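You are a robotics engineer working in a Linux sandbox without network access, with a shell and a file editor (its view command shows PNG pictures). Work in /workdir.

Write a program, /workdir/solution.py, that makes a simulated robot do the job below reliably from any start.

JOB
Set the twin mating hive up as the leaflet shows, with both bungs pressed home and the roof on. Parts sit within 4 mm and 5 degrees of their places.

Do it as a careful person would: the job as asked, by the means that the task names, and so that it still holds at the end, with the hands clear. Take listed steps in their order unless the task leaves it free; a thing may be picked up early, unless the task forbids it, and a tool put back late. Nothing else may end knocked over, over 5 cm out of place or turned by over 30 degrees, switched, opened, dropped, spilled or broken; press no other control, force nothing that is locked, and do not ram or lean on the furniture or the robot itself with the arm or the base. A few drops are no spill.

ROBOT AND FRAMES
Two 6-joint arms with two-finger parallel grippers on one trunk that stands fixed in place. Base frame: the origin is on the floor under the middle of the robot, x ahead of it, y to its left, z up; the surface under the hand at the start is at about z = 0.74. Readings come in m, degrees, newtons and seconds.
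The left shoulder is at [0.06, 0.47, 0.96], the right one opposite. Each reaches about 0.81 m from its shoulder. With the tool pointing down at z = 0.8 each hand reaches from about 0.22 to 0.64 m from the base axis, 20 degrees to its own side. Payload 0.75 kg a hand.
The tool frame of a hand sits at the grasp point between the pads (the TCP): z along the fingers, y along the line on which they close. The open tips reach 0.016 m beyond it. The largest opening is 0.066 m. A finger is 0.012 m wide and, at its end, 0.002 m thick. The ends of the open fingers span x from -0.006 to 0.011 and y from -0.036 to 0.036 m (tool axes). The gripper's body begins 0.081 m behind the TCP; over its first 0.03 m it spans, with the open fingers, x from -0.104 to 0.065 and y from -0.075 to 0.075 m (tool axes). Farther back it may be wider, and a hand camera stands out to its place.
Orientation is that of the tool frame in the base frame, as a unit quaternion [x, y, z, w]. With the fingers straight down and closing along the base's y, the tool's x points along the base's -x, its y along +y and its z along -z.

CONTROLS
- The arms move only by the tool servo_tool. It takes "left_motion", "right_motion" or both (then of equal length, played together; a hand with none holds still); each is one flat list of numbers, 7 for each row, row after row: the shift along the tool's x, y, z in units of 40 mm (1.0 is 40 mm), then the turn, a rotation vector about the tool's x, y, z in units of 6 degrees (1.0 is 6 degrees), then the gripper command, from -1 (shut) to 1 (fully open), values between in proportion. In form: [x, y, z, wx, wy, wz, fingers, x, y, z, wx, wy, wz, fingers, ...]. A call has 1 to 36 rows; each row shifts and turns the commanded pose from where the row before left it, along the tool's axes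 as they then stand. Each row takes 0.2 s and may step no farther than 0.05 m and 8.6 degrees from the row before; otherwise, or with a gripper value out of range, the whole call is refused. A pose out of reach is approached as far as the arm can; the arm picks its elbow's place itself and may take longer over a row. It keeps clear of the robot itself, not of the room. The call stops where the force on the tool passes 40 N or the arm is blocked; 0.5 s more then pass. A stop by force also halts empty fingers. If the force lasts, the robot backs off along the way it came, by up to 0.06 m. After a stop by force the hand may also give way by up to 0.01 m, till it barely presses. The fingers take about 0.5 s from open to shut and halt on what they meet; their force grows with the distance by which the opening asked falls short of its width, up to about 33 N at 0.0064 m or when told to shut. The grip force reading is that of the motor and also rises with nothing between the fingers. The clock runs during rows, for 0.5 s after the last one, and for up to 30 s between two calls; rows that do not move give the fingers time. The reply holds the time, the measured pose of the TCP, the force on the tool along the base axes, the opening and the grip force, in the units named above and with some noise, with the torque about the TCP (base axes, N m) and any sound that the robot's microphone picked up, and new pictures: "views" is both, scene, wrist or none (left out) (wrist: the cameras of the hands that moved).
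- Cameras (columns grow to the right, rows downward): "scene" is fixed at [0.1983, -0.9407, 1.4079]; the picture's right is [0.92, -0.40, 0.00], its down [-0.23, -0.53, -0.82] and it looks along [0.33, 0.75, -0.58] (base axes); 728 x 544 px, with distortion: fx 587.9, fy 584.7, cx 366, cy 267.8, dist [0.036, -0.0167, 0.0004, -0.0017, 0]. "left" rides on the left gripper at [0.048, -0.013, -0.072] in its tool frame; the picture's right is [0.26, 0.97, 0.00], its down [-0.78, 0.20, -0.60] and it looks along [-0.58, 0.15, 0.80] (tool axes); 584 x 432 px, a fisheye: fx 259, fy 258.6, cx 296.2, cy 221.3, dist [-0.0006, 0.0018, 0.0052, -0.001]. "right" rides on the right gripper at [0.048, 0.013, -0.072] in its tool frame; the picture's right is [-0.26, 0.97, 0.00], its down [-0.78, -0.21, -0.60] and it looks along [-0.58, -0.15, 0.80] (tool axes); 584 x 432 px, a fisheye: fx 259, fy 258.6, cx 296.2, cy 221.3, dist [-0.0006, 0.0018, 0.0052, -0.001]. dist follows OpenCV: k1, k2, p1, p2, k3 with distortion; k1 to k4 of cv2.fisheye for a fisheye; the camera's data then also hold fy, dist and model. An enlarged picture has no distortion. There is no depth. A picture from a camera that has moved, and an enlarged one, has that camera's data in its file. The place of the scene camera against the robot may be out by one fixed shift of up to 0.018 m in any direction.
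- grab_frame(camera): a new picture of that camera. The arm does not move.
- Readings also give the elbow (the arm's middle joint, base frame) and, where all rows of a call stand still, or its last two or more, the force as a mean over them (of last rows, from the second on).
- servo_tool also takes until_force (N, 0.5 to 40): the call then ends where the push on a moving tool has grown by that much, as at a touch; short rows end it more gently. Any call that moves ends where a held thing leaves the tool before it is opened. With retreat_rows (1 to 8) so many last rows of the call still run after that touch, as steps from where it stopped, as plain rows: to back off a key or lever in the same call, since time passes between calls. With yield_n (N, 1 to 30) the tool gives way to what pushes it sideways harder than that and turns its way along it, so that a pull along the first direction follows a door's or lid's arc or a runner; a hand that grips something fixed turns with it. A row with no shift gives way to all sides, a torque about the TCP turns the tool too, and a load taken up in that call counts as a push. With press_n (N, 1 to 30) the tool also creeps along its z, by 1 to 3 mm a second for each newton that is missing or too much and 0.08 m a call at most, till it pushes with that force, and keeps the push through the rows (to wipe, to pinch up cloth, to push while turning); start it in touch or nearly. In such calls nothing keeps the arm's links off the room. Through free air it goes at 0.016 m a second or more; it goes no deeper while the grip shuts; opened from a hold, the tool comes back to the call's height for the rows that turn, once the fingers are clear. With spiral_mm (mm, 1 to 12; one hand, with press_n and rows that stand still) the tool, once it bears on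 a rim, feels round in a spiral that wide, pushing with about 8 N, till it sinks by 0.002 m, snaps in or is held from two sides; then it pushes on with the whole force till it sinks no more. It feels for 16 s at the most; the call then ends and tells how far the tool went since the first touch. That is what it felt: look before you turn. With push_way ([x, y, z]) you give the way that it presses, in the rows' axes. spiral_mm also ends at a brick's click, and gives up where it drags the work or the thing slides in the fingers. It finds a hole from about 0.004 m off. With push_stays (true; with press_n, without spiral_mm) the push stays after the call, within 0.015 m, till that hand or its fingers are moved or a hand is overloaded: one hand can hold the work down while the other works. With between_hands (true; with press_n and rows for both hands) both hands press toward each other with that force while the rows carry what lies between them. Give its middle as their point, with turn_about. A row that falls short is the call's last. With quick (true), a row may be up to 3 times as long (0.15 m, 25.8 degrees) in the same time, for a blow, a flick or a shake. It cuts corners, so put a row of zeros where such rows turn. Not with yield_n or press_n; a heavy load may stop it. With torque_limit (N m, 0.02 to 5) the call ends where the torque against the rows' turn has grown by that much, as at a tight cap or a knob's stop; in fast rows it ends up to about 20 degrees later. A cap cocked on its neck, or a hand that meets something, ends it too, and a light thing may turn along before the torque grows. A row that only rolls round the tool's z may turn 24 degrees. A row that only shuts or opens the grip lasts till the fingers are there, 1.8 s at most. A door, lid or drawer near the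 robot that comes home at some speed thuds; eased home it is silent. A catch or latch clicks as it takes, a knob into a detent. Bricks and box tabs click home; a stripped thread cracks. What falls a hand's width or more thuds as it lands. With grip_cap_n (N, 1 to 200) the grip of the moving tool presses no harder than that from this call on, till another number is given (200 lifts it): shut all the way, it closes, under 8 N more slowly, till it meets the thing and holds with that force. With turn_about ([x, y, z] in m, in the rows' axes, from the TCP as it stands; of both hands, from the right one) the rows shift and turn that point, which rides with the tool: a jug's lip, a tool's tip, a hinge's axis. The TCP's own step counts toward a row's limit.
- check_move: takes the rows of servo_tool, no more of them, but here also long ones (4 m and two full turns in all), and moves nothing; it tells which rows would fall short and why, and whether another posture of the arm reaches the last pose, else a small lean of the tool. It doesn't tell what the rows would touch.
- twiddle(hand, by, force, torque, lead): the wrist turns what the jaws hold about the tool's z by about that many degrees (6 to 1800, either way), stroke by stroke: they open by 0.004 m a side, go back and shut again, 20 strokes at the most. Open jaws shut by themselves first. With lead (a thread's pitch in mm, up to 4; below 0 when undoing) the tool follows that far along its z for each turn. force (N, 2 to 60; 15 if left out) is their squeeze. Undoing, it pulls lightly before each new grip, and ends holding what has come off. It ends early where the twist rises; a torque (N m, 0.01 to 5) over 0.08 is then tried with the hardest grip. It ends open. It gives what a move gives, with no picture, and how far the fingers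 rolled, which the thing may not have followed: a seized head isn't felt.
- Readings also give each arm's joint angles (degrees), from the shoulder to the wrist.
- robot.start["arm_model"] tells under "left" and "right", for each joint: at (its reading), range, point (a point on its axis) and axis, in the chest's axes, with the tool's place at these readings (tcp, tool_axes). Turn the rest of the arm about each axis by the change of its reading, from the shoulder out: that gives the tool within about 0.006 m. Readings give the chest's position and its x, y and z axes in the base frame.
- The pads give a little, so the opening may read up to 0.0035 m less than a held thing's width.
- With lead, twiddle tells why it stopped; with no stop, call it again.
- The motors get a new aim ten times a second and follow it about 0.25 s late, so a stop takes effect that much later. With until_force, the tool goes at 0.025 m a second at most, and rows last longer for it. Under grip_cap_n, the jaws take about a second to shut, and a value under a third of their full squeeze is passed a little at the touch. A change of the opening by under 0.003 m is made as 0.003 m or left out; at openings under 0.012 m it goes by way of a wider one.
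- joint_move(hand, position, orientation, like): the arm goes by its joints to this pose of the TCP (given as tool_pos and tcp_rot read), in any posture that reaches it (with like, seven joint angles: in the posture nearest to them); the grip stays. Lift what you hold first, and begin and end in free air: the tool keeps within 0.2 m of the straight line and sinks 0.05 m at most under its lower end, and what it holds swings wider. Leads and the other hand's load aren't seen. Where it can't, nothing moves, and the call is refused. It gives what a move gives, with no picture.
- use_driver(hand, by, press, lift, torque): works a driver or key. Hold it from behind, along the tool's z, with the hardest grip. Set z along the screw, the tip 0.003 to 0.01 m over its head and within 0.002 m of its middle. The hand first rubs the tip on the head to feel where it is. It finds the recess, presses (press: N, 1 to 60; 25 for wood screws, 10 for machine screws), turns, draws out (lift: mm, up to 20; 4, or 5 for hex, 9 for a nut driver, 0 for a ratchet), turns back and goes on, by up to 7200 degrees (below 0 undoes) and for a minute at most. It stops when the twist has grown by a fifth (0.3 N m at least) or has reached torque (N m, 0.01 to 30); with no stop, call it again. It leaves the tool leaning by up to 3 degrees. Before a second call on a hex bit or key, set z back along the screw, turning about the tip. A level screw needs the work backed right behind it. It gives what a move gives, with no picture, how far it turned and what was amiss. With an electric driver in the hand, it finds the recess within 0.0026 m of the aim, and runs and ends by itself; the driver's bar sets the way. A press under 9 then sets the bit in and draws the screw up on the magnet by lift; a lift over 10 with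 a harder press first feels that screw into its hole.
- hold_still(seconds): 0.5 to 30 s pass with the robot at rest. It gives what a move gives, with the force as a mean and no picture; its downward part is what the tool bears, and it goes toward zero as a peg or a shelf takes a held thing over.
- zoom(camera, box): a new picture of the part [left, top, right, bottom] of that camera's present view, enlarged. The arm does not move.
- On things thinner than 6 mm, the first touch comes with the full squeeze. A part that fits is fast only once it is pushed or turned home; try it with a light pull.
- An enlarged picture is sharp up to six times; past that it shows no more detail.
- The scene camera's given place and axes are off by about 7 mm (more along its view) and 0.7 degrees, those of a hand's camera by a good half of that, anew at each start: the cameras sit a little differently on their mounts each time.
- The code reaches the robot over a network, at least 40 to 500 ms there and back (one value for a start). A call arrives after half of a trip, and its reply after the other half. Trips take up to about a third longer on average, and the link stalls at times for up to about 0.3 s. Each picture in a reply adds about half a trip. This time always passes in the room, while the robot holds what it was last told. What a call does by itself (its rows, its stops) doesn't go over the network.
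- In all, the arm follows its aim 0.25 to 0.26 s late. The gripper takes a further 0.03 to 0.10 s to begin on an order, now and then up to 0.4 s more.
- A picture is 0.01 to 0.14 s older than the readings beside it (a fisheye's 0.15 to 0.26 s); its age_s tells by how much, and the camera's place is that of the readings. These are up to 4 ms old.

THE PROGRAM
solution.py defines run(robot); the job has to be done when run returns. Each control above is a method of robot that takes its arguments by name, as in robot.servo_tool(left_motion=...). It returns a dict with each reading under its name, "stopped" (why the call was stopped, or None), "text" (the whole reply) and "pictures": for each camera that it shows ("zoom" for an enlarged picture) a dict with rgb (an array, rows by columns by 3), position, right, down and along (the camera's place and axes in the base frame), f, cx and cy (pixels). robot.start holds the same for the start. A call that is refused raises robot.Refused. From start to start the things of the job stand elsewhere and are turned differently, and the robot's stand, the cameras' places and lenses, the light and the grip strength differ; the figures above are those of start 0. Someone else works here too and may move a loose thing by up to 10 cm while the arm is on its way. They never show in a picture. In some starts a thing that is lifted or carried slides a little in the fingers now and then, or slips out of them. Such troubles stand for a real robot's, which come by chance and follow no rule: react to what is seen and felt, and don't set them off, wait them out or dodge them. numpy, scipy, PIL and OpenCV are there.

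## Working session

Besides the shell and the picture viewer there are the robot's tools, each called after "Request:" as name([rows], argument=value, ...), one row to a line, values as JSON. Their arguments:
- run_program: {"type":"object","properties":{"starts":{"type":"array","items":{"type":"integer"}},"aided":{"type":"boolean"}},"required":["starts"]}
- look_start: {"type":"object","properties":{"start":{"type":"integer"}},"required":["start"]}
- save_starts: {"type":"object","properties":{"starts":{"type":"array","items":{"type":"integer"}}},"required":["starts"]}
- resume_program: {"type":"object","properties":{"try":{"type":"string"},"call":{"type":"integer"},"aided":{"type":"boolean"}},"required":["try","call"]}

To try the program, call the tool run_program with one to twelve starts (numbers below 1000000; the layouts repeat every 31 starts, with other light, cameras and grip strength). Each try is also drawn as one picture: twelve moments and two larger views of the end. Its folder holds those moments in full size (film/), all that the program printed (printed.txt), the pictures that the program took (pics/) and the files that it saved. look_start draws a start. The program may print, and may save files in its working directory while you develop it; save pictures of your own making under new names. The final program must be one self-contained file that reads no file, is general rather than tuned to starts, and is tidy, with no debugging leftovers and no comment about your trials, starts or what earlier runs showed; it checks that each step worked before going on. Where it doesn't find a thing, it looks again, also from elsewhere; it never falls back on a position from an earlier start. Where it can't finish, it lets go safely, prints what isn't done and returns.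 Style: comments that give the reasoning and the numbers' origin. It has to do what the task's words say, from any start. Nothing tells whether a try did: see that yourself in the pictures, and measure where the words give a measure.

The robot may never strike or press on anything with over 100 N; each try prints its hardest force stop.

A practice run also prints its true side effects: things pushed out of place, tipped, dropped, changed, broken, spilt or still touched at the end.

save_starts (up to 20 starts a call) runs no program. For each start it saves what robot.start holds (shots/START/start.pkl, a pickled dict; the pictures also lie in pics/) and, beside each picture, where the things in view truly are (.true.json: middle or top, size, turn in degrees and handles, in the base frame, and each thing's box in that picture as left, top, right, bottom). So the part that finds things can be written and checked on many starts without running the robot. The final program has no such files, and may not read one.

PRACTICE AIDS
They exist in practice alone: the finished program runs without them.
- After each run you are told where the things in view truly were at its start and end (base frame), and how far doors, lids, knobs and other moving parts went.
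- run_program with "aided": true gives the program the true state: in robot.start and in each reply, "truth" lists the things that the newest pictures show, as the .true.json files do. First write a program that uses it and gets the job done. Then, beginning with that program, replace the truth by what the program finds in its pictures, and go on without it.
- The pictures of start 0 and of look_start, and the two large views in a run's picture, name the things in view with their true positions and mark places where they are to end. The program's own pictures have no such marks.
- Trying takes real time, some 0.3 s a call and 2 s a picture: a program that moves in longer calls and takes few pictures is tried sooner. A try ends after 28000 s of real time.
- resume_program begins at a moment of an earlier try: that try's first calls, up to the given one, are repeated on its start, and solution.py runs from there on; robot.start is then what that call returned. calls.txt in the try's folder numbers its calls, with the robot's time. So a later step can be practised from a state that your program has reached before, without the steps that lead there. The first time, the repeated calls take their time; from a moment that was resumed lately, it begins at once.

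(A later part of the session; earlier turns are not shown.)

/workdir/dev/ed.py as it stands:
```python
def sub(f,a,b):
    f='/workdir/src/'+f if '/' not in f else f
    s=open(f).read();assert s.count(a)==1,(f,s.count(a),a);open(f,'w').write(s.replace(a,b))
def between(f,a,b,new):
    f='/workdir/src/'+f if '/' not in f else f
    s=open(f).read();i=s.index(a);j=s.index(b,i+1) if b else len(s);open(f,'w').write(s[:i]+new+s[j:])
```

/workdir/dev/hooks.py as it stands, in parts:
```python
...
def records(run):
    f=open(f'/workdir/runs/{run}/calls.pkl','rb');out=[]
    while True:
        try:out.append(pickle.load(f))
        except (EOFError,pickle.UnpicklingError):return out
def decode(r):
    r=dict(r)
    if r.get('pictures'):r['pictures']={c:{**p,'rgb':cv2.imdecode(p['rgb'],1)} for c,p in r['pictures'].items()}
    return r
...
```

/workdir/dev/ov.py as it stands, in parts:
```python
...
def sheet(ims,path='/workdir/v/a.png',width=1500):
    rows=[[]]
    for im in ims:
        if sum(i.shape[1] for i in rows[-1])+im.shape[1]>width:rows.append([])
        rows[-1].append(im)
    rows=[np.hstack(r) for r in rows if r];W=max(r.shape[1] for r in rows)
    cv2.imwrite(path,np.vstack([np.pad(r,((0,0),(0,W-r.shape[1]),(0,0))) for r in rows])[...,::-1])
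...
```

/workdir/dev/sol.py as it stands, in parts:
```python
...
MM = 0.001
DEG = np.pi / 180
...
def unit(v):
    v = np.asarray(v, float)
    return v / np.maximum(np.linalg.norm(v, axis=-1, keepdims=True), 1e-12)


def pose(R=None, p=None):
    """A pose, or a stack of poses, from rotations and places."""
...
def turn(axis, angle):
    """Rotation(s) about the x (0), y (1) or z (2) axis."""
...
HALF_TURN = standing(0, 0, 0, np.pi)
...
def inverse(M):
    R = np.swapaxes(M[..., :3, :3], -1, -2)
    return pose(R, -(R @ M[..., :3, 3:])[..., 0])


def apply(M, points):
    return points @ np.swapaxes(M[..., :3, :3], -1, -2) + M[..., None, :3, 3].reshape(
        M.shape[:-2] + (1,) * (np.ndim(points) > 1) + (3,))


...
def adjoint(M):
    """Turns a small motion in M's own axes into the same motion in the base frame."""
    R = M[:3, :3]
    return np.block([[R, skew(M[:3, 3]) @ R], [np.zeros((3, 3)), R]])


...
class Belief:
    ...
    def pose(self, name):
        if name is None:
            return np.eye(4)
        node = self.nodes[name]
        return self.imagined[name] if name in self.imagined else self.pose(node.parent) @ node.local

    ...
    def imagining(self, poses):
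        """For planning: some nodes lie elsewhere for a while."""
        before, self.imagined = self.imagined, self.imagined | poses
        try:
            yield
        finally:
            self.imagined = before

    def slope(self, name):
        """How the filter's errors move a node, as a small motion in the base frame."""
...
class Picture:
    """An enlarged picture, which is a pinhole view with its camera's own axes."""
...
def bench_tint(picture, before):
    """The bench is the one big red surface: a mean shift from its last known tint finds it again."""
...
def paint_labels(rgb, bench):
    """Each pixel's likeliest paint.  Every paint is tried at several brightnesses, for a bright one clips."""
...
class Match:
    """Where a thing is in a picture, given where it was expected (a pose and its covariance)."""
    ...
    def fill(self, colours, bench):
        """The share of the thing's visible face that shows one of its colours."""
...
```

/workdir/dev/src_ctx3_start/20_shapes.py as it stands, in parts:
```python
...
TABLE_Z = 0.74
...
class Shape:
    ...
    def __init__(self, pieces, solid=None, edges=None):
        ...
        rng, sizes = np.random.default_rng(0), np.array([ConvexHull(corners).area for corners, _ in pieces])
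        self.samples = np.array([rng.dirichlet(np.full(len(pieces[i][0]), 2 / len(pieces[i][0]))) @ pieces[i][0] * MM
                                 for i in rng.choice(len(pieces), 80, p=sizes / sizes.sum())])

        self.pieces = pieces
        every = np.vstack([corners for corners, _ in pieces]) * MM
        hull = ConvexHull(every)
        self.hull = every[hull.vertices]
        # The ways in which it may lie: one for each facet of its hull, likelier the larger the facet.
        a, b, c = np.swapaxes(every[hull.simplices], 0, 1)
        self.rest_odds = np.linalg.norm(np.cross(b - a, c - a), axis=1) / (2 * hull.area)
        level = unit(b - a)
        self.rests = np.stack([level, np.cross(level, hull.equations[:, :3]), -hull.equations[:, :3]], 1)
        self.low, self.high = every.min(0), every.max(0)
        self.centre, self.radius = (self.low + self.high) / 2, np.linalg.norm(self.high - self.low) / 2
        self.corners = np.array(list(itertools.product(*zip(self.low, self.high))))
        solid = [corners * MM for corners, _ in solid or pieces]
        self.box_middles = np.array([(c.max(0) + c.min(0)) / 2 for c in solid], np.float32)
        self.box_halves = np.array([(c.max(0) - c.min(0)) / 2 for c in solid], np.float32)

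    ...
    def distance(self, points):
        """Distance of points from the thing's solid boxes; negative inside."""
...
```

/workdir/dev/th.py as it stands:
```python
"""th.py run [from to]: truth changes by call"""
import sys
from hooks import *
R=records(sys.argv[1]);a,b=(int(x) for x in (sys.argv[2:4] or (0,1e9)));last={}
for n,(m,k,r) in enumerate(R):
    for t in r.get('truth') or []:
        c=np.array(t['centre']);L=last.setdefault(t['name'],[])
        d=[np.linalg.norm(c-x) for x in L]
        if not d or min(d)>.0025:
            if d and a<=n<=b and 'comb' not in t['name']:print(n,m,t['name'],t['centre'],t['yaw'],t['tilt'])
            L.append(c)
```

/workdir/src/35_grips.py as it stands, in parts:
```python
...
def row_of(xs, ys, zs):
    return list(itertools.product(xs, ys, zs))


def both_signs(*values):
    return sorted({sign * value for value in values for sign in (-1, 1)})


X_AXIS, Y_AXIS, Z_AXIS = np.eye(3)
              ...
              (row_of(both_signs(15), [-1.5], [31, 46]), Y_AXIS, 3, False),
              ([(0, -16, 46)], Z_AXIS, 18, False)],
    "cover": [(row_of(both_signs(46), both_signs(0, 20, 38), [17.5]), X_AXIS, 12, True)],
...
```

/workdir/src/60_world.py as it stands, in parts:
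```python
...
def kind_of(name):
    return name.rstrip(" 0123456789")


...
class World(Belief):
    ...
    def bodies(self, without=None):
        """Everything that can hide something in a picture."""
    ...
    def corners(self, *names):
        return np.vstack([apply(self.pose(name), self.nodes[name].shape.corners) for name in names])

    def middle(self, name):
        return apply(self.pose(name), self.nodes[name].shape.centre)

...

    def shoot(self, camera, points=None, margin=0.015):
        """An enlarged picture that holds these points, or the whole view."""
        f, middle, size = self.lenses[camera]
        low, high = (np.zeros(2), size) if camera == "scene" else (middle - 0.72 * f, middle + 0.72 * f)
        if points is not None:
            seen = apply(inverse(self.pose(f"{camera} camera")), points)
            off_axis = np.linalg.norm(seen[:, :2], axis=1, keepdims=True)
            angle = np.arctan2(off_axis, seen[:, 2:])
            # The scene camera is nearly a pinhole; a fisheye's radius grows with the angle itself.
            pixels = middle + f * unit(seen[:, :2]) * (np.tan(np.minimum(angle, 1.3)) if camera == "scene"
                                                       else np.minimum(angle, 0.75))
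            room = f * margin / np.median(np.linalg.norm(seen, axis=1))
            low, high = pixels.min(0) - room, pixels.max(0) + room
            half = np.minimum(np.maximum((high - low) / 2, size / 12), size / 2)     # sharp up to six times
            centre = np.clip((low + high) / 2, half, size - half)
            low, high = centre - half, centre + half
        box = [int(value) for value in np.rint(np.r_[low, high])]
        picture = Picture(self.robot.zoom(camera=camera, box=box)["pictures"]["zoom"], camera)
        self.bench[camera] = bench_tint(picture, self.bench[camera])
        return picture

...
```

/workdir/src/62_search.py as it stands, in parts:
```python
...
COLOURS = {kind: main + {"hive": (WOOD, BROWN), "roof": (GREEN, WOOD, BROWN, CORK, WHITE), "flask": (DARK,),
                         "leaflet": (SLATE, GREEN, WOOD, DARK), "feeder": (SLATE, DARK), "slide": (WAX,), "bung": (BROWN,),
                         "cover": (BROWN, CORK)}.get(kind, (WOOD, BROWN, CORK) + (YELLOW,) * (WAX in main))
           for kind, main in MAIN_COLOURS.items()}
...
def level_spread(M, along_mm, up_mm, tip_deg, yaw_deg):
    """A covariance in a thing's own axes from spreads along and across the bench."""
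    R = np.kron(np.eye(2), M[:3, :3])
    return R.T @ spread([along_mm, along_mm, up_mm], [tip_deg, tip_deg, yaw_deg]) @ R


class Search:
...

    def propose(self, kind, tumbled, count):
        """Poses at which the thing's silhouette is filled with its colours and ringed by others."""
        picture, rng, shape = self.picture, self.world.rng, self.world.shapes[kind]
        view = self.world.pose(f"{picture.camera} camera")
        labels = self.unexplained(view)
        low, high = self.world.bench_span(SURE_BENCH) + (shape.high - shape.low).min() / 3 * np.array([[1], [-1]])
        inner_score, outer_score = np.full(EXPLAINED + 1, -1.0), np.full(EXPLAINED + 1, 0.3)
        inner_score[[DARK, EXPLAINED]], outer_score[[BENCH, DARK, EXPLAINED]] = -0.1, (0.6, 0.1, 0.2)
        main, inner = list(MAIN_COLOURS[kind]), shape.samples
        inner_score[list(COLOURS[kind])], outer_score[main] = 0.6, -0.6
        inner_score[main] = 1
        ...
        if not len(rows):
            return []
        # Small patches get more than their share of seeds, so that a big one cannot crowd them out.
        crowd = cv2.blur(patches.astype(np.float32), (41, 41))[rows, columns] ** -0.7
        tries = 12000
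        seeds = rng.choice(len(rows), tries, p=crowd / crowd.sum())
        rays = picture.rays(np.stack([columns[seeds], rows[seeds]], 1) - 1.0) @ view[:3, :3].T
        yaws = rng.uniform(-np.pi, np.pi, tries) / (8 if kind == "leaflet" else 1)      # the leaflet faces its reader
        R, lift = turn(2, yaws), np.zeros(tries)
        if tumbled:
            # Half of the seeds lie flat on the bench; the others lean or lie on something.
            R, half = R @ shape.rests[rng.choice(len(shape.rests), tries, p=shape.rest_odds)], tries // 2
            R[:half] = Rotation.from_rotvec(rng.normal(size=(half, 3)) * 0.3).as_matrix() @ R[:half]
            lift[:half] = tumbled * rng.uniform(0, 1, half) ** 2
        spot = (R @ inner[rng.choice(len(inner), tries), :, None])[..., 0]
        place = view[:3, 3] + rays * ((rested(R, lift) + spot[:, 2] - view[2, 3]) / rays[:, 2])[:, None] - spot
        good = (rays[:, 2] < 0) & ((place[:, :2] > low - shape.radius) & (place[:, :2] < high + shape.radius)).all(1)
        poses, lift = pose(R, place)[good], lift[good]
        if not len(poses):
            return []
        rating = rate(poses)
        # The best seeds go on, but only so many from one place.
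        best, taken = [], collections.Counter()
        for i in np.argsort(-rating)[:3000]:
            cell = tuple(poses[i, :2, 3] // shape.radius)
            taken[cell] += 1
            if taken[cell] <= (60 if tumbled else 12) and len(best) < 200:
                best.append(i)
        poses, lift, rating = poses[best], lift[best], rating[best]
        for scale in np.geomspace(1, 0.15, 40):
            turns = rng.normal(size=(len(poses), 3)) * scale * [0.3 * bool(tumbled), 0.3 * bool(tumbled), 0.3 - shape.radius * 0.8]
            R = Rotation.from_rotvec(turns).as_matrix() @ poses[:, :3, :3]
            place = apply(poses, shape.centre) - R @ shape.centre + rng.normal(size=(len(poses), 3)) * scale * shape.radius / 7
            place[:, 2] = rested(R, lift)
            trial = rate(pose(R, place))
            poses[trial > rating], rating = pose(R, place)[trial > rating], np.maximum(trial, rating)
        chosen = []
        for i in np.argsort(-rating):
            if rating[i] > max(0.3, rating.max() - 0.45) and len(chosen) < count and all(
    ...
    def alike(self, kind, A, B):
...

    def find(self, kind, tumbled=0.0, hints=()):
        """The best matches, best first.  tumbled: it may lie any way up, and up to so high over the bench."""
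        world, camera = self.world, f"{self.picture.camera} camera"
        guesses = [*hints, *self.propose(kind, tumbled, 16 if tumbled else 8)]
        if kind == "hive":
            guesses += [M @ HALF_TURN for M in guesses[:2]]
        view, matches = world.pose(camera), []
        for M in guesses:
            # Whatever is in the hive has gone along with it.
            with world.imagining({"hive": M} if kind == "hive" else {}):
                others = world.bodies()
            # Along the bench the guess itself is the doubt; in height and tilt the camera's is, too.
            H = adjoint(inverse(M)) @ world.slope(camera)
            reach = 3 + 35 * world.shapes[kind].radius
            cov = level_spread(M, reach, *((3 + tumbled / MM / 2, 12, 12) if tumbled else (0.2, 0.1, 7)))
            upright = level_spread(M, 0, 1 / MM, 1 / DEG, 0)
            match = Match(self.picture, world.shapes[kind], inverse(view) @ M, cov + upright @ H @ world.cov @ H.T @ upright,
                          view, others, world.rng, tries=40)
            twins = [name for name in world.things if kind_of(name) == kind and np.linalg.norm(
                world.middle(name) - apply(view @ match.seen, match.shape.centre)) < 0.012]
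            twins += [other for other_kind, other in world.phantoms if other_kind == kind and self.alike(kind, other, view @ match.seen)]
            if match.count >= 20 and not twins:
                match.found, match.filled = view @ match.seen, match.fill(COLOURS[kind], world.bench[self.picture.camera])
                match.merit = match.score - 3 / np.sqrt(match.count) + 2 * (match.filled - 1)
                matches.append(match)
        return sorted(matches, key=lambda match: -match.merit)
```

```bash
cd /workdir && sed -n 70,135p src/35_grips.py; grep -n "def clearance" -A16 src/*.py | cut -d- -f3- | head -50; dev/hl 026_start7 330 | cut -c1-1500; dev/lg 026_start7 "travel\|CHECKP\|press\|nudge" | awk '/#3[5-9][0-9]/,0' | head -75
```

```text
        self.tools, self.widths, self.fit = np.array(tools), np.array(widths), np.array(fit)
        # A thing turns in the fingers the more easily the farther to one side its weight hangs.
        self.costs = np.linalg.norm((apply(self.tools, PINCH) - shape.centre)[:, :2], axis=1) / 0.04
        self.probes = hand_probes(parts, self.widths.max())

    def off_bench(self, M):
        """Which holds keep the hand off the bench while the thing lies at M."""
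        return clearance(M @ self.tools, self.probes, []) > 2 * MM

    def beside(self, tools, widths):
        """For other holds of the same thing: the room between a hand there and one at each of these holds."""
        def balls(tools, widths):
            centres = HAND_BALLS[:, :3] + np.sign(HAND_BALLS[:, :3] * Y_AXIS) * (HAND_BALLS[:, 4] * widths[:, None] / 2)[..., None]
            return np.swapaxes(centres @ np.swapaxes(tools[:, :3, :3], 1, 2) + tools[:, None, :3, 3], 0, 1).astype(np.float32)

        room = np.full((len(tools), len(self.tools)), FAR, np.float32)
        for (a, radius_a), (b, radius_b) in itertools.product(zip(balls(tools, widths), HAND_BALLS[:, 3]),
                                                              zip(balls(self.tools, self.widths), HAND_BALLS[:, 3])):
            np.minimum(room, cdist(a, b) - radius_a - radius_b, out=room)
        # The two arms come from opposite sides.
        return np.where(tools[:, :3, 2] @ self.tools[:, :3, 2].T < 0.2, room, -FAR)

    def passing_costs(self):
        return passing_cost(self.beside(self.tools, self.widths))


def passing_cost(room):
    return np.where(room > 6 * MM, 8 + ((FAR - room) / (10 * MM)) ** 2, np.inf)


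def placed(x, y, z, yaw_deg):
    return standing(x * MM, y * MM, z * MM, yaw_deg * DEG)


# Each part's places in the hive's frame, in the leaflet's order.
SEATS = {
    "divider": [placed(0, 0, FLOOR, 90)],
    "feeder": [placed(x, 0, LEDGE - 73, 90) for x in FEEDER_SLOTS],
    "frame": [placed(x, 0, LEDGE - 83, 90) for x in FRAME_SLOTS],
    "slide": [placed(x, -72.5, FLOOR, 0) for x in ENTRANCES],
    "cover": [placed(x, 0, RIM - 4.5, 0) for x in COVER_PLACES],
    "bung": [placed(x, 0, RIM - 0.5, 0) for x in COVER_PLACES],
    "roof": [placed(0, 0, 100, 0)],
}
# How far over its seat a part is clear of the hive.
HOVER = {"divider": 0.118, "feeder": 0.097, "frame": 0.107, "slide": 0.042, "cover": 0.03, "bung": 0.03, "roof": 0.05}
# Beside a hanging part there is little room for the fingers; once its lugs are in their 13 mm deep
# notches it is left to drop the rest.
DROP = collections.defaultdict(float, feeder=0.005, frame=0.005)


# How the things that can be put aside lie on the bench, as turns about their x axes in degrees: a
# slide rests on its back or on its tab.  Frames and the divider stay in their stands until needed.
RESTS = {"feeder": (0,), "slide": (-90, 64), "cover": (0,), "bung": (0,), "roof": (0,)}


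def lying(shape, R, x=0.0, y=0.0):
    """The pose(s) of a thing that touches the bench in an attitude."""
    return pose(R, np.stack(np.broadcast_arrays(x, y, TABLE_Z - (R[..., 2, :] @ shape.hull.T).min(-1)), -1))


def likenesses(kind):
    """The turns after which a thing looks the same."""
    count = {"slide": 1, "hive": 1, "bung": 24}.get(kind, 2)
    return standing(0, 0, 0, np.arange(count) * 2 * np.pi / count)
src/30_arms.py:112:def clearances(frames, probes, obstacles):
    """For the bench and each obstacle, and for each of a stack of poses: how far the probes stay off.

    Each probe has x, y, z and a margin of its own.
    """
    points = apply(frames, probes[:, :3]).astype(np.float32)
    rooms = [(np.minimum(points[..., 2] - TABLE_Z, FAR) - probes[:, 3]).min(-1)]
    for shape, M in obstacles:
        local = (points - M[:3, 3].astype(np.float32)) @ M[:3, :3].astype(np.float32)
        near = ((local > shape.low - FAR) & (local < shape.high + FAR)).all(-1)
        room = np.full(near.shape, FAR, np.float32)
        room[near] = np.minimum(shape.distance(local[near]), FAR)
        rooms.append((room - probes[:, 3]).min(-1))
    return np.array(rooms)


src/30_arms.py:128:def clearance(frames, probes, obstacles):
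    return clearances(frames, probes, obstacles).min(0)


# Seen from above, a thing is told by how far it reaches in each of these directions.
COMPASS = turn(2, np.arange(144) * np.pi / 72)[:, :, 0].astype(np.float32)


def footprint(points):
    return (points.astype(np.float32) @ COMPASS.T).max(-2)


def ground_gap(a, b):
    """The gap between two footprints; negative where they overlap."""
    return -(a + np.roll(b, len(COMPASS) // 2, -1)).min(-1)
026_start7 set ~ OK. drawout touch ~ drawout touch ~ drawout touch ~ drawout touch ~ drawout touch ~ drawout touch ~ drawout touch ~ drawout touch ~ #488R:slide1 [#496 R hand missed slide 1] #501R:slide1 [#509 R hand missed slide 1] #514R:slide1 [#523 R hand missed slide 1] #528R:slide1 [#536 R hand missed slide 1] #541R:slide1 [#550 R hand missed slide 1] #555R:slide1 [#563 R hand missed slide 1] #568R:slide1 [#575 R hand missed slide 1] #580R:slide1 [#588 R hand missed slide 1] #593R:slide1 [#601 R hand missed slide 1] #606R:slide1 [#614 R hand missed slide 1] #619R:slide1 [#628 R hand missed slide 1] END real 2177 cpu 215 MEM 358.184
  watch #350 slide 2 off(-0.9 -4.4 37.8)(4.9 0.0 0.0) sd(0.2  TRUE (-0 -4 37)t5
      #354 moved(-0.2 2.8 -15.3) F(1 -3 4) off(2.4 1.4 12.4)(3.0 -1.0 -0.4) sd(0.6 
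  watch #358 slide 2 off(0.0 -0.0 4.5)(0.6 -0.2 0.5) sd(0.7 0 TRUE (0 -1 3)t0
 LETGO #358 q(23 60 71 92 68 -128) F(-1 -0 3) w10.7
  (before check off(0.0 -0.0 4.5)(0.6 -0.2 0.5) sd(1.7 1
   vote #362 right slide 2 1 s0.75/1.34 n325 s0.74/1.31 n327 s0.74/1.30 n329
   vote #363 scene slide 2 0 s0.46/-0.14 n304 s0.45/-0.17 n291 s0.42/-0.39 n248
 CHECK #363 slide 2 off(-1.3 -1.4 -0.1)(0.1 -0.1 0.2) sd(0.4 0.7 0.3)(0.4 0.3 0.5) TRUE (0 -1 -0)t1
DRAWOUT slide 1
 TOUCH right slide 1 tilt39(3.0 3.6 36.9)
      #370 moved(-0.2 0.0 -2.1) F(-4 -2 5)
      #371 moved(-55.6 17.8 -17.4) F(9 1 4)
 LOSE #374 slide 1 err(9 9 -7) yaw15 tilt65/90
DRAWOUT slide 1
 TOUCH right slide 1 tilt28(-8.9 -12.8 22.9)
      #386 moved(-0.9 -0.8 -3.3) F(-2 -0 4)
      #387 moved(-51.3 9.7 -6.3) F(8 -1 3)
 LOSE #390 slide 1 err(-10 6 0) yaw13 tilt90/90
DRAWOUT slide 1
 TOUCH right slide 1 tilt34(-9.9 -11.9 24.1)
      #401 moved(-3.8 -2.0 0.1) F(4 3 6)
      #402 moved(-42.2 11.8 -11.3) F(8 -3 4)
 LOSE #405 slide 1 err(0 3 1) yaw-3 tilt90/90
DRAWOUT slide 1
 TOUCH right slide 1 tilt39(-10.4 -10.8 24.6)
      #416 moved(-2.0 -1.0 -0.4) F(8 5 5)
      #417 moved(-42.0 14.8 -7.7) F(7 -2 5)
 LOSE #420 slide 1 err(5 1 0) yaw3 tilt91/90
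DRAWOUT slide 1
 TOUCH right slide 1 tilt38(-8.4 -14.0 25.9)
      #434 moved(-13.0 -10.1 -7.9) F(2 0 2)
      #435 moved(-51.3 7.7 -6.2) F(8 -1 3)
 LOSE #438 slide 1 err(-6 6 0) yaw-2 tilt90/90
DRAWOUT slide 1
 TOUCH right slide 1 tilt34(-9.7 -12.4 25.3)
      #449 moved(-2.0 -1.3 -1.0) F(6 2 4)
      #450 moved(-59.1 1.4 -11.9) F(9 0 4)
 LOSE #453 slide 1 err(-3 3 1) yaw-0 tilt91/90
DRAWOUT slide 1
 TOUCH right slide 1 tilt39(-8.0 -13.4 25.9)
      #467 moved(-9.5 -16.1 -11.1) F(-2 0 7)
      #468 moved(-54.3 6.0 -1.8) F(10 -0 4)
 LOSE #471 slide 1 err(-11 13 -0) yaw-9 tilt91/90
DRAWOUT slide 1
 TOUCH right slide 1 tilt48(23.3 0.9 26.9)
      #481 moved(1.4 1.0 -10.1) F(-6 -1 4)
      #482 moved(-42.6 -44.8 -22.6) F(6 4 4)
 LOSE #485 slide 1 err(-3 3 -0) yaw-1 tilt91/90
REACH #488 right slide 1 pinch(0 -16 46) w18 tilt41 err(-15 1 10) yaw-179 tilt90/90
TROUBLE #496 the right hand missed the slide 1
REACH #501 right slide 1 pinch(0 -16 46) w18 tilt41 err(-14 0 12) yaw-180 tilt91/90
TROUBLE #509 the right hand missed the slide 1
REACH #514 right slide 1 pinch(0 -16 46) w18 tilt41 err(-15 0 12) yaw-180 tilt91/90
TROUBLE #523 the right hand missed the slide 1
REACH #528 right slide 1 pinch(0 -16 46) w18 tilt41 err(-15 0 12) yaw-180 tilt92/90
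TROUBLE #536 the right hand missed the slide 1
REACH #541 right slide 1 pinch(0 -16 46) w18 tilt41 err(-15 -0 12) yaw-180 tilt91/90
TROUBLE #550 the right hand missed the slide 1
REACH #555 right slide 1 pinch(0 -16 46) w18 tilt48 err(-15 -0 12) yaw-180 tilt92/90
TROUBLE #563 the right hand missed the slide 1
REACH #568 right slide 1 pinch(0 -16 46) w18 tilt33 err(-15 -0 12) yaw-180 tilt92/90
TROUBLE #575 the right hand missed the slide 1
REACH #580 right slide 1 pinch(0 -16 46) w18 tilt41 err(-15 -0 12) yaw-180 tilt92/90
TROUBLE #588 the right hand missed the slide 1
REACH #593 right slide 1 pinch(0 -16 46) w18 tilt41 err(-14 -1 13) yaw-180 tilt92/90
TROUBLE #601 the right hand missed the slide 1
REACH #606 right slide 1 pinch(0 -16 46) w18 tilt33 err(-14 -1 13) yaw-180 tilt92/90
TROUBLE #614 the right hand missed the slide 1
REACH #619 right slide 1 pinch(0 -16 46) w18 tilt48 err(-14 -1 13) yaw-180 tilt92/90
TROUBLE #628 the right hand missed the slide 1
END real 2177 cpu 215 MEM 358.184
```

```bash
cd /workdir/dev && python th.py 026_start7 363 500 | grep -i "slide" | cut -c1-160 | head -30; grep -n "#48[5-9]\|#49[0-6]" ../runs/026_start7/log.txt | cut -c1-220 | head -30; S=420 OMP_NUM_THREADS=1 python ov.py 026_start7 367 383 398 492 492r 494
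```

```text
371 servo_tool queen guard slide [0.698, -0.211, 0.752] 7.0 90
381 servo_tool queen guard slide [0.702, -0.209, 0.75] 12.0 80
385 servo_tool queen guard slide [0.707, -0.212, 0.75] 7.0 79
386 servo_tool queen guard slide [0.709, -0.213, 0.752] -6.0 90
397 servo_tool queen guard slide [0.712, -0.212, 0.751] 4.0 84
415 servo_tool queen guard slide [0.716, -0.213, 0.751] -5.0 88
417 servo_tool queen guard slide [0.708, -0.209, 0.752] -5.0 90
427 servo_tool queen guard slide [0.713, -0.206, 0.749] 7.0 74
433 servo_tool queen guard slide [0.716, -0.206, 0.748] 9.0 74
445 servo_tool queen guard slide [0.722, -0.208, 0.748] 10.0 72
448 servo_tool queen guard slide [0.725, -0.207, 0.747] 10.0 70
450 servo_tool queen guard slide [0.72, -0.211, 0.752] -3.0 90
462 servo_tool queen guard slide [0.724, -0.209, 0.75] 7.0 80
466 servo_tool queen guard slide [0.73, -0.208, 0.747] 11.0 70
467 servo_tool queen guard slide [0.732, -0.22, 0.752] 6.0 90
481 servo_tool queen guard slide [0.738, -0.217, 0.749] 18.0 75
482 servo_tool queen guard slide [0.738, -0.219, 0.752] 8.0 90
993: LOSE #485 slide 1 err(-3 3 -0) yaw-1 tilt91/90
994:   find #486 right f257 slide: [s0.69 f1.00 m0.72 n329 (728 -188)] [s0.32 f0.92 m-1.06 n319 (711 -230)] [s0.33 f0.88 m-1.08 n349 (695 -239)]
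995:   find #487 right f778 slide: [s0.68 f0.99 m0.54 n450 (728 -189)] [s0.34 f0.85 m-1.26 n450 (695 -239)] [s0.25 f0.85 m-1.65 n450 (723 -188)]
998:   track #488 scene roof True s1.00/2.70 n274 d (-0.0 0.0 -0.0) (-0.0 -0.0 0.0)
999:   track #488 scene hive True s0.57/0.22 n450 s0.58/0.25 n450 d (-0.0 -0.0 0.0) (-0.0 0.0 0.0)
1000:   track #488 scene cover 1 True s0.93/1.83 n205 d (0.0 0.0 -0.0) (-0.0 -0.0 -0.0)
1001:   track #488 scene cover 2 True s0.98/2.42 n83 d (-0.0 -0.0 -0.0) (-0.0 -0.0 0.0)
1002:   track #488 scene bung 1 True s0.64/0.15 n33 s0.67/0.30 n36 d (-0.0 0.0 -0.0) (-0.0 0.0 -0.1)
1003:REACH #488 right slide 1 pinch(0 -16 46) w18 tilt41 err(-15 1 10) yaw-179 tilt90/90
1004:  travel #491 right miss(1.8 -1.1 8.5) 0.5 q(22 49 70 -21 22 -146) F(1 0 -2) w44.0
1005:   track #492 right bung 2 True s0.53/0.09 n118 s0.51/0.10 n118 s0.57/0.30 n117 d (-0.6 -0.3 -0.8) (0.1 0.1 0.6)
1006:   track #492 right slide 1 True s0.75/1.44 n353 s0.72/1.37 n315 d (-2.9 -1.2 -0.3) (-1.6 0.2 -0.1)
1007:    glide #493 miss(0.6 0.4 1.7) 0.2 F(-7 -3 2)
1008:   track #494 right slide 1 True s0.59/0.53 n409 s0.62/0.69 n407 d (-0.2 -0.4 0.2) (0.2 0.2 0.1)
1009:    glide #495 miss(-1.3 0.2 1.1) 0.2 F(-8 -2 2)
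1010:TROUBLE #496 the right hand missed the slide 1
```

View /workdir/v/a.png

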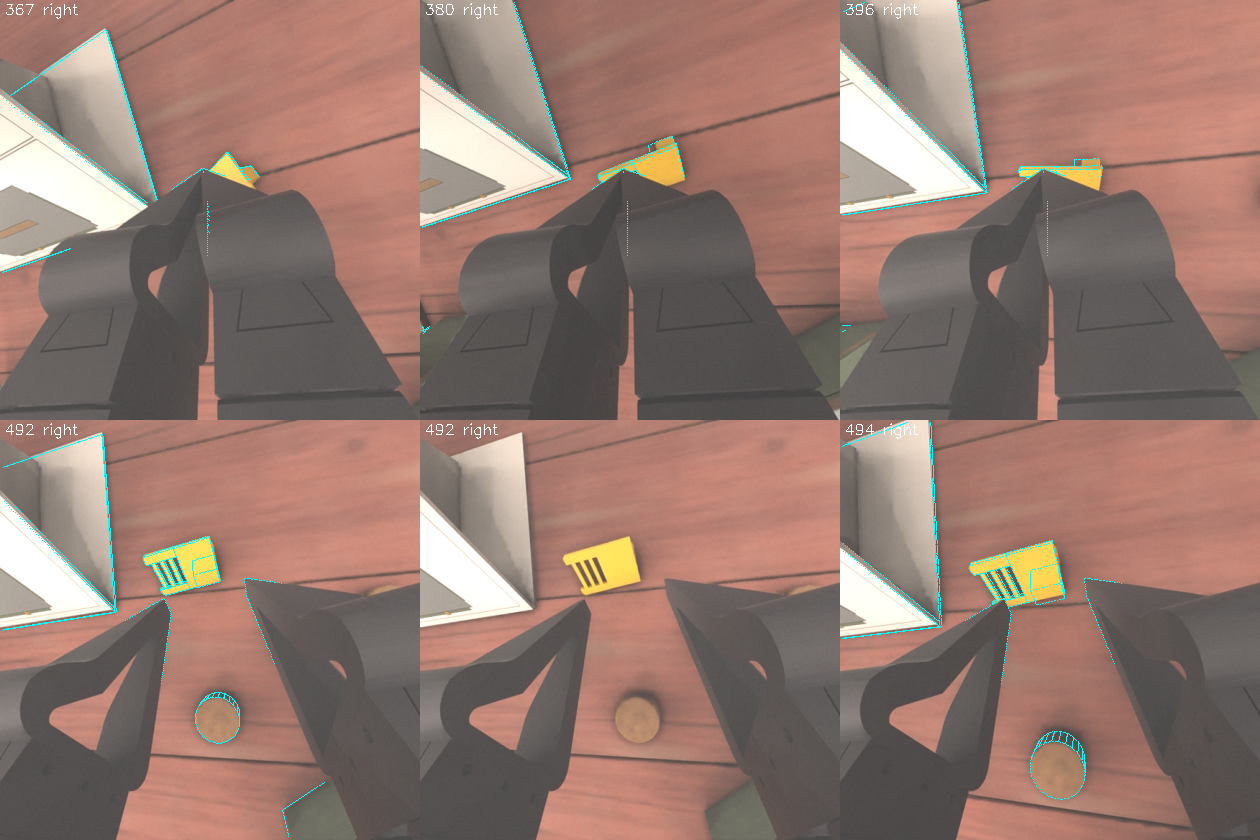

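```bash
cd /workdir/dev && cat > dist.py <<'E'
import sys,os,glob,pickle,numpy as np
sys.path.insert(0,'/workdir/dev')
from hooks import records
for d in sorted(glob.glob('/workdir/runs/0*_start*')):
    run=os.path.basename(d)
    if len(sys.argv)>1 and run[:3]<sys.argv[1]:continue
    if not os.path.exists(d+'/calls.pkl'):continue
    last={};out=[]
    for n,(m,k,r) in enumerate(records(run)):
        T=r.get('truth')
        if not T:continue
        hands=[np.array(r[h+'_tool_pos']) for h in('left','right') if h+'_tool_pos' in r]
        cur={}
        for t in T:cur.setdefault(t['name'],[]).append(np.array(t['centre']))
        for name,cs in cur.items():
            if name in last and len(last[name][0])==len(cs):
                for c in cs:
                    old=min(last[name][0],key=lambda o:np.linalg.norm(o-c));dd=np.linalg.norm(old-c)
                    hd=min([np.linalg.norm(h-p) for h in hands+last[name][1] for p in(c,old)] or [0])
                    if dd>.015 and hd>.13 and n-last[name][2]<3:out.append(f'#{n} {name} {dd*1000:.0f}mm hand{hd*1000:.0f}')
            last[name]=(cs,hands,n)
    print(run,n,out[:5])
E
OMP_NUM_THREADS=1 python dist.py 010 2>&1 | cut -c1-220 | tail -50; grep -n "def make_robot_shapes" -A28 ../src/30_arms.py
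```

```text
010_start0 139 []
010_start12 139 []
010_start15 139 []
010_start18 140 []
010_start3 139 []
010_start9 139 []
011_start1 83 []
012_start1 191 []
013_start0 27 []
013_start12 27 []
013_start16 33 []
013_start6 34 []
014_start10 345 []
015_start10 48 []
016_start10 116 []
016_start8 33 []
017_start13 32 []
017_start8 35 []
018_start12 78 ['#75 comb section 82mm hand363', '#77 mating hive roof 65mm hand198']
018_start13 128 []
019_start13 39 []
020_start13 56 []
021_start0 83 []
021_start1 162 []
021_start7 61 []
021_start8 70 []
022_start11 589 ['#223 mini feeder 18mm hand200', '#227 twin mating hive 36mm hand704', '#227 divider 35mm hand693', '#227 mini feeder 32mm hand712', '#227 mini feeder 39mm hand682']
022_start12 855 ['#690 mini frame 148mm hand157', '#690 mini frame 119mm hand157', '#690 mini frame 175mm hand157', '#690 mini frame 105mm hand157', '#690 mini feeder 102mm hand186']
022_start13 786 []
022_start16 911 ['#456 twin mating hive 94mm hand164', '#456 divider 93mm hand162', '#456 mini frame 92mm hand185', '#456 mini frame 28mm hand170', '#456 mini feeder 95mm hand151']
022_start2 594 ['#408 comb section 82mm hand367', '#507 divider 17mm hand132', '#507 mini frame 17mm hand144', '#507 mini frame 16mm hand166', '#507 mini feeder 16mm hand193']
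022_start8 865 ['#578 mini frame 21mm hand149', '#578 mini feeder 19mm hand178', '#578 queen guard slide 22mm hand183', '#578 queen guard slide 23mm hand138', '#646 comb section 82mm hand409']
024_start13 182 []
024_start2 183 []
025_start12 510 ['#113 comb section 82mm hand366']
025_start13 446 []
025_start16 818 []
025_start2 402 ['#338 mating hive roof 37mm hand141', '#340 mating hive roof 41mm hand142']
026_start12 623 ['#223 comb section 82mm hand368', '#427 comb section 82mm hand373']
026_start2 648 ['#354 comb section 82mm hand368']
026_start3 643 []
026_start5 353 ['#40 inner cover 62mm hand195']
026_start7 634 []
026_start9 379 ['#254 mini feeder 16mm hand145']
67:def make_robot_shapes():
68-    """A finger has y = 0 at its pad and grows outwards.  Only its three measured outlines are matched."""
69-    a, b, c, e = np.array([(9.69, 0.25, 15.52), (-0.37, -0.11, 14.68), (-19.62, 5.12, -40), (15.5, 14.61, -15)])
70-    blade = [(np.array([a, b, c, e, (9, 2, 14), (-0.4, 2, 14), (-19.6, 25, -40), (17, 6, -40), (17, 25, -40)]), DARK)]
71-    knuckle = block(-20, 19, 6, 36, -75, -24, DARK)
72-    steps = block(-3, 11, 0, 5, 7, 15.5, DARK) + block(-7, 13, 0, 9, -3, 7, DARK) + block(-14, 17, 0, 18, -24, -3, DARK)
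73-    shapes = {}
74-    for side in (-1, 1):
75-        flip = np.array([1, side, 1])
76-        outlines = [(p * flip, (p + (q - p) * share) * flip) for p, q, share in ((a, b, 1), (b, c, 0.7), (a, e, 0.8))]
77-        shapes[side] = Shape(*([(corners * flip, paint) for corners, paint in part + knuckle] for part in (blade, steps)),
78-                             edges=outlines)
79-        # The fingers go into narrow gaps, so their tapering ends get a probe every 5 mm of each edge.
80-        taper = Shape([(blade[0][0] * flip, DARK)])
81-        near_tip = taper.points[(taper.ranks < 0.2) & (taper.points[:, 2] > -22 * MM)]
82-        shapes[side].probes = np.vstack([shapes[side].probes, near_tip])
83-    shapes["palm"] = Shape(block(-35, 35, -77, 77, -105, -75, DARK) + block(-106, -30, -25, 25, -140, -81, DARK)
84-                           + block(-38, 38, -38, 38, -235, -105, DARK), edges=[])
85-    shapes["camera"] = Shape(prism([(40, -70), (56, -66), (68, -82), (60, -100), (35, -100)], -28, 28, DARK), edges=[])
86-    shapes["forearm"] = Shape(block(-28, 28, -40, 40, -320, 10, DARK), edges=[])
87-    shapes["upper arm"] = Shape(block(-28, 28, -45, 45, 0, 325, DARK) + block(28, 80, -45, 45, 270, 325, DARK)
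88-                                + block(-60, 60, -65, 65, -60, 50, DARK), edges=[])
89-    # The plate and the two pedestals, as large as check_move shows the robot to shun them.
90-    shapes["mount"] = Shape(block(-100, 178, -600, 600, 700, 850, DARK)
91-                            + mirrored(block(-52, 172, 358, 582, 850, 935, DARK), "y"), edges=[])
92-    return shapes
93-
94-
95-def wrist_reach(angles):
```

```bash
cd /workdir/dev && cat > dist.py <<'E'
import sys,os,glob,pickle,numpy as np
sys.path.insert(0,'/workdir/dev')
from hooks import records
for d in sorted(glob.glob('/workdir/runs/0*_start*')):
    run=os.path.basename(d)
    if len(sys.argv)>1 and run[:3]<sys.argv[1]:continue
    if not os.path.exists(d+'/calls.pkl'):continue
    known=[];out=[];path=[]
    for n,(m,k,r) in enumerate(records(run)):
        path+=[(n,np.array(r[h+'_tool_pos'])) for h in('left','right') if h+'_tool_pos' in r]
        for t in r.get('truth') or []:
            c=np.array(t['centre']);same=[e for e in known if e[0]==t['name']]
            near=[e for e in same if np.linalg.norm(e[1]-c)<.012]
            if near:near[0][1]=c;near[0][2]=n;continue
            gone=[e for e in same if not any(u['name']==e[0] and np.linalg.norm(u['centre']-e[1])<.012 for u in r['truth']) and np.linalg.norm(e[1]-c)<.13]
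            if gone and n and t['name']!='comb section':
                e=min(gone,key=lambda e:np.linalg.norm(e[1]-c))
                hd=min(np.linalg.norm(p-q) for i,p in path if i>=e[2]-2 for q in(c,e[1])) if any(i>=e[2]-2 for i,p in path) else 1
                if hd>.12 and c[2]<.80:out.append(f"#{e[2]}-{n} {t['name']} {np.linalg.norm(e[1]-c)*1000:.0f}mm hand{hd*1000:.0f}")
                e[1]=c;e[2]=n
            else:known.append([t['name'],c,n])
    if out:print(run,n,out[:4])
E
OMP_NUM_THREADS=1 python dist.py 010 2>&1 | cut -c1-260 | tail -30; ls ../runs/026_start7; grep -il "moved\|someone" ../runs/*/calls.txt ../runs/*/printed.txt 2>/dev/null | head
```

```text
018_start12 78 ['#76-77 mating hive roof 65mm hand198']
022_start11 589 ['#222-223 cork bung 13mm hand135', '#226-227 twin mating hive 36mm hand704', '#226-227 cork bung 33mm hand665']
022_start12 855 ['#689-690 queen guard slide 98mm hand191', '#698-699 twin mating hive 37mm hand237', '#698-699 queen guard slide 39mm hand243', '#698-699 queen guard slide 20mm hand202']
022_start16 911 ['#455-456 twin mating hive 94mm hand164', '#457-458 twin mating hive 16mm hand193', '#773-774 twin mating hive 16mm hand128', '#773-774 queen guard slide 14mm hand146']
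022_start2 594 ['#506-507 twin mating hive 17mm hand126']
022_start8 865 ['#577-578 queen guard slide 22mm hand183', '#577-578 queen guard slide 23mm hand138']
025_start2 402 ['#337-338 mating hive roof 37mm hand141']
026_start3 643 ['#511-512 queen guard slide 19mm hand123']
calls.pkl
calls.txt
cp
film
film.png
log.txt
pics
printed.txt
solution.py
views.pkl
../runs/011_start1/printed.txt
```

```bash
cd /workdir/dev && cat > e1.py <<'E'
from ed import *
# ---- steady rests
between('20_shapes.py',"        # The ways in which it may lie","        self.low, self.high",'''        # It lies steady on those facets of its hull over which its weight hangs; likelier on the larger ones.
        weight = np.average([corners.mean(0) * MM for corners, _ in pieces], 0, [ConvexHull(c).volume for c, _ in pieces])
        triangles, ups = every[hull.simplices] - weight, -hull.equations[:, :3]
        areas = np.einsum("ijk,ik->ij", np.cross(triangles, np.roll(triangles, 1, 1)), ups)
        steady = abs(areas.sum(1)) > 0.999 * abs(areas).sum(1)
        odds = (ups[steady] @ ups.T > 0.999) @ abs(areas.sum(1))
        level = unit(triangles[:, 1] - triangles[:, 0])
        self.rests, self.rest_odds = np.stack([level, np.cross(ups, level), ups], 1)[steady], odds / odds.sum()
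''')
sub('35_grips.py','''              ([(0, -16, 46)], Z_AXIS, 18, False)],''','''              (row_of(both_signs(15), [-1.5], [27.5]), Z_AXIS, 55, False),
              ([(0, -16, 46)], Z_AXIS, 18, False)],''')

# ---- proposals: upright, lying or leaning
sub('62_search.py','''    def propose(self, kind, tumbled, count):
        """Poses at which the thing's silhouette is filled with its colours and ringed by others."""
''','''    def propose(self, kind, count, any_side=False, height=0.0):
        """Poses at which the thing's silhouette is filled with its colours and ringed by others.

        It stands upright, or lies on any side; with a height it leans or lies on something up to so high.
        """
''')
between('62_search.py',"        R, lift = turn(2, yaws), np.zeros(tries)","        spot = (R @ inner",'''        R, lift, wobble = turn(2, yaws), height * rng.uniform(0, 1, tries) ** 2, 0.3 * bool(height)
        if any_side:
            R = Rotation.from_rotvec(rng.normal(size=(tries, 3)) * wobble).as_matrix() @ R
            R = R @ shape.rests[rng.choice(len(shape.rests), tries, p=shape.rest_odds)]
''')
sub('62_search.py',"(60 if tumbled else 12)","(60 if any_side else 12)")
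sub('62_search.py',"[0.3 * bool(tumbled), 0.3 * bool(tumbled), 0.3 - shape.radius * 0.8]","[wobble, wobble, 0.3 - shape.radius * 0.8]")
between('62_search.py',"    def find(self",None,'''    def find(self, kind, tumbled=0.0, hints=()):
        """The best matches, best first.  tumbled: it may lie any way up, and up to so high over the bench."""
        world, camera, shape = self.world, f"{self.picture.camera} camera", self.world.shapes[kind]
        # Each guess comes with its doubts in height, tilt and turn.
        if tumbled:
            guesses = [(M, (3, 5, 7)) for M in hints] + [(M, (1, 2, 12)) for M in self.propose(kind, 10, True)]
            guesses += [(M, (3 + tumbled / MM / 2, 12, 12)) for M in self.propose(kind, 10, True, tumbled)]
        else:
            guesses = [(M, (0.2, 0.1, 7)) for M in (*hints, *self.propose(kind, 8))]
        if kind == "hive":
            guesses += [(M @ HALF_TURN, doubts) for M, doubts in guesses[:2]]
        view, matches = world.pose(camera), []
        for M, doubts in guesses:
            # Whatever is in the hive has gone along with it.
            with world.imagining({"hive": M} if kind == "hive" else {}):
                others = world.bodies()
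            # Along the bench the guess itself is the doubt; in height and tilt the camera's is, too.
            H = level_spread(M, 0, 1 / MM, 1 / DEG, 0) @ adjoint(inverse(M)) @ world.slope(camera)
            cov = level_spread(M, 3 + 35 * shape.radius, *doubts) + H @ world.cov @ H.T
            match = Match(self.picture, shape, inverse(view) @ M, cov, view, others, world.rng, tries=40)
            match.found = view @ match.seen
            twins = [name for name in world.things if kind_of(name) == kind
                     and np.linalg.norm(world.middle(name) - apply(match.found, shape.centre)) < 0.012]
            twins += [other for other_kind, other in world.phantoms if other_kind == kind and self.alike(kind, other, match.found)]
            if match.count >= 20 and not twins:
                match.filled = match.fill(COLOURS[kind], world.bench[self.picture.camera])
                match.credible = not tumbled or world.could_lie(shape, match.found)
                match.merit = match.score - 3 / np.sqrt(match.count) + 2 * (match.filled - 1) - (not match.credible)
                matches.append(match)
        return sorted(matches, key=lambda match: -match.merit)
''')
sub('60_world.py','''    def shoot(self''','''    def could_lie(self, shape, M):
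        """A thing lies steady on the bench or else touches another, and it never lies within one."""
        others = [(self.nodes[name].shape, inverse(self.pose(name)) @ M) for name in self.things]
        if any(np.mean(other.distance(apply(seen, shape.samples)) < -2 * MM) > 0.15 for other, seen in others):
            return False
        steady = abs(apply(M, shape.hull)[:, 2].min() - TABLE_Z) < 0.01 and (shape.rests[:, 2] @ M[2, :3]).max() > np.cos(12 * DEG)
        return steady or any(other.distance(apply(seen, shape.probes)).min() < 8 * MM for other, seen in others)

    def shoot(self''')
E
python e1.py; cd ..; python build.py; cd dev; cat d3.py | head -40; grep -n "track #.*False" ../runs/026_start5/log.txt ../runs/026_start9/log.txt | cut -c1-170 | head -24
```

```text
import os;os.environ['OMP_NUM_THREADS']='1'
from sol import *
from hooks import *
import sol
class Stop(Exception):pass
for cp in (82,130,334):
  w=restore(f'/workdir/runs/025_start2/cp/{cp}.pkl',None)
  w.regrasps=collections.Counter()
  def td(h,n,t):
    T=w.pose(n)@t;print(cp,h,'tilt%.0f'%np.degrees(np.arccos(-T[2,2])),'tip in part',f1(apply(t,FINGERTIP)*1000,0),'rel middle',f1((apply(T,FINGERTIP)-w.middle(n))*1000,0),end=' ')
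  def pr(h,f,sway):print('pull',f1(sway[-1]*1000,0),'%.1fs'%(time.time()-t0));raise Stop
  w.touch_down=td;w.press=pr
  for i in range(4):
    t0=time.time()
    try:w.draw_out('slide 2')
    except Stop:pass
    except Trouble as e:print(e)
../runs/026_start5/log.txt:243:   track #91 right frame 3 False s0.86/1.47 n91 d (0.0 0.0 0.0) (0.0 0.0 0.0)
../runs/026_start5/log.txt:542:   track #235 left frame 3 False s0.03/-2.10 n197 s0.40/-0.52 n201 s0.46/-0.36 n199 d (0.0 0.0 0.0) (0.0 0.0 0.0)
../runs/026_start5/log.txt:568:   track #247 left frame 3 False s0.13/-1.67 n259 s0.19/-1.57 n212 s0.04/-2.11 n211 d (0.0 0.0 0.0) (0.0 0.0 0.0)
../runs/026_start5/log.txt:594:   track #260 left frame 3 False s0.00/-2.25 n148 s0.00/-2.27 n152 s0.00/-inf n0 d (0.0 0.0 0.0) (0.0 0.0 0.0)
../runs/026_start5/log.txt:620:   track #272 left frame 3 False s0.02/-2.17 n196 s0.46/-0.55 n122 s0.56/0.22 n167 d (0.0 0.0 0.0) (0.0 0.0 0.0)
../runs/026_start5/log.txt:646:   track #283 left frame 3 False s0.02/-2.21 n220 s0.04/-2.07 n150 s0.05/-2.18 n42 d (0.0 0.0 0.0) (0.0 0.0 0.0)
../runs/026_start5/log.txt:672:   track #295 left frame 3 False s0.00/-2.22 n181 s0.15/-1.50 n129 s0.00/-inf n0 d (0.0 0.0 0.0) (0.0 0.0 0.0)
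../runs/026_start5/log.txt:700:   track #308 left frame 3 False s0.00/-2.26 n165 s0.01/-2.23 n155 s0.00/-2.21 n165 d (0.0 0.0 0.0) (0.0 0.0 0.0)
../runs/026_start5/log.txt:726:   track #320 left frame 3 False s0.08/-1.70 n131 s0.26/-0.93 n131 s0.00/-inf n0 d (0.0 0.0 0.0) (0.0 0.0 0.0)
../runs/026_start5/log.txt:776:   track #345 right frame 3 False s0.07/-1.93 n203 s0.08/-2.00 n91 s0.03/-2.11 n71 d (0.0 0.0 0.0) (0.0 0.0 0.0)
../runs/026_start9/log.txt:59:   track #20 left divider stand False s0.57/-0.13 n120 s0.52/-0.12 n120 d (0.0 0.0 0.0) (0.0 0.0 0.0)
../runs/026_start9/log.txt:66:   track #22 left frame 1 False s0.82/1.51 n134 s0.80/1.46 n123 d (0.0 0.0 0.0) (0.0 0.0 0.0)
../runs/026_start9/log.txt:67:   track #22 left frame 2 False s0.69/0.91 n225 s0.70/0.91 n212 d (0.0 0.0 0.0) (0.0 0.0 0.0)
../runs/026_start9/log.txt:282:   track #112 left divider False s0.22/-1.33 n276 s0.13/-1.73 n260 s0.09/-1.94 n172 d (0.0 0.0 0.0) (0.0 0.0 0.0)
../runs/026_start9/log.txt:323:   track #130 left divider False s0.85/1.37 n263 s0.85/1.37 n263 d (0.0 0.0 0.0) (0.0 0.0 0.0)
../runs/026_start9/log.txt:325:   track #132 left divider False s0.84/1.37 n263 s0.84/1.33 n263 d (0.0 0.0 0.0) (0.0 0.0 0.0)
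../runs/026_start9/log.txt:452:   track #188 left frame 2 False s0.07/-1.99 n353 s1.00/2.87 n278 d (0.0 0.0 0.0) (0.0 0.0 0.0)
../runs/026_start9/log.txt:453:   track #188 left frame 3 False s0.78/1.22 n376 s0.77/1.23 n367 d (0.0 0.0 0.0) (0.0 0.0 0.0)
../runs/026_start9/log.txt:552:   track #236 left frame 2 False s0.00/-2.30 n113 s0.01/-2.26 n69 s0.00/-2.30 n17 d (0.0 0.0 0.0) (0.0 0.0 0.0)
../runs/026_start9/log.txt:553:   track #236 left frame 3 False s0.00/-2.30 n67 s0.00/-2.30 n138 s0.00/-2.29 n39 d (0.0 0.0 0.0) (0.0 0.0 0.0)
../runs/026_start9/log.txt:619:   track #266 left frame 2 False s0.07/-1.92 n241 s0.06/-1.92 n241 s0.35/-0.83 n185 d (0.0 0.0 0.0) (0.0 0.0 0.0)
../runs/026_start9/log.txt:620:   track #266 left frame 3 False s0.02/-2.13 n323 s0.38/-0.70 n214 s0.39/-0.67 n217 d (0.0 0.0 0.0) (0.0 0.0 0.0)
../runs/026_start9/log.txt:674:   track #293 left frame 2 False s0.13/-1.76 n174 s0.18/-1.59 n179 s0.21/-1.37 n194 d (0.0 0.0 0.0) (0.0 0.0 0.0)
../runs/026_start9/log.txt:701:   track #306 left frame 3 False s0.00/-2.30 n33 s0.00/-2.30 n33 s0.06/-2.04 n108 d (0.0 0.0 0.0) (0.0 0.0 0.0)
```

```bash
cd /workdir/dev && cat > d4.py <<'E'
import os;os.environ['OMP_NUM_THREADS']='1'
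from ov import *
PAL=np.array([(170,90,80),(0,200,0),(240,220,150),(120,70,20),(200,140,70),(255,200,0),(255,255,255),(255,255,0),(100,110,130),(150,150,150),(0,0,0),(255,0,255),(0,0,255)],np.uint8)
ims=[]
for run,ns in(('026_start9',(22,130,188)),('026_start5',(91,))):
    R=records(run);b={c:np.array([4.7,.31,.27]) for c in('scene','left','right')}
    for n,(m,k,r) in enumerate(R[:max(ns)+1]):
        if m=='zoom':
            d=decode(r)['pictures']['zoom'];p=Picture(d,k['camera']);b[k['camera']]=bench_tint(p,b[k['camera']])
            if n in ns:
                print(run,n,b[k['camera']].round(2));L=PAL[paint_labels(p.rgb,b[k['camera']])]
                ims+=[cv2.resize(d['rgb'],(360,360)),cv2.resize(L,(360,360),interpolation=0)]
sheet(ims)
E
python d4.py
```

```text
026_start9 22 [4.7  0.31 0.27]
026_start9 130 [4.7  0.31 0.27]
026_start9 188 [4.7  0.31 0.27]
026_start5 91 [4.7  0.31 0.27]
```

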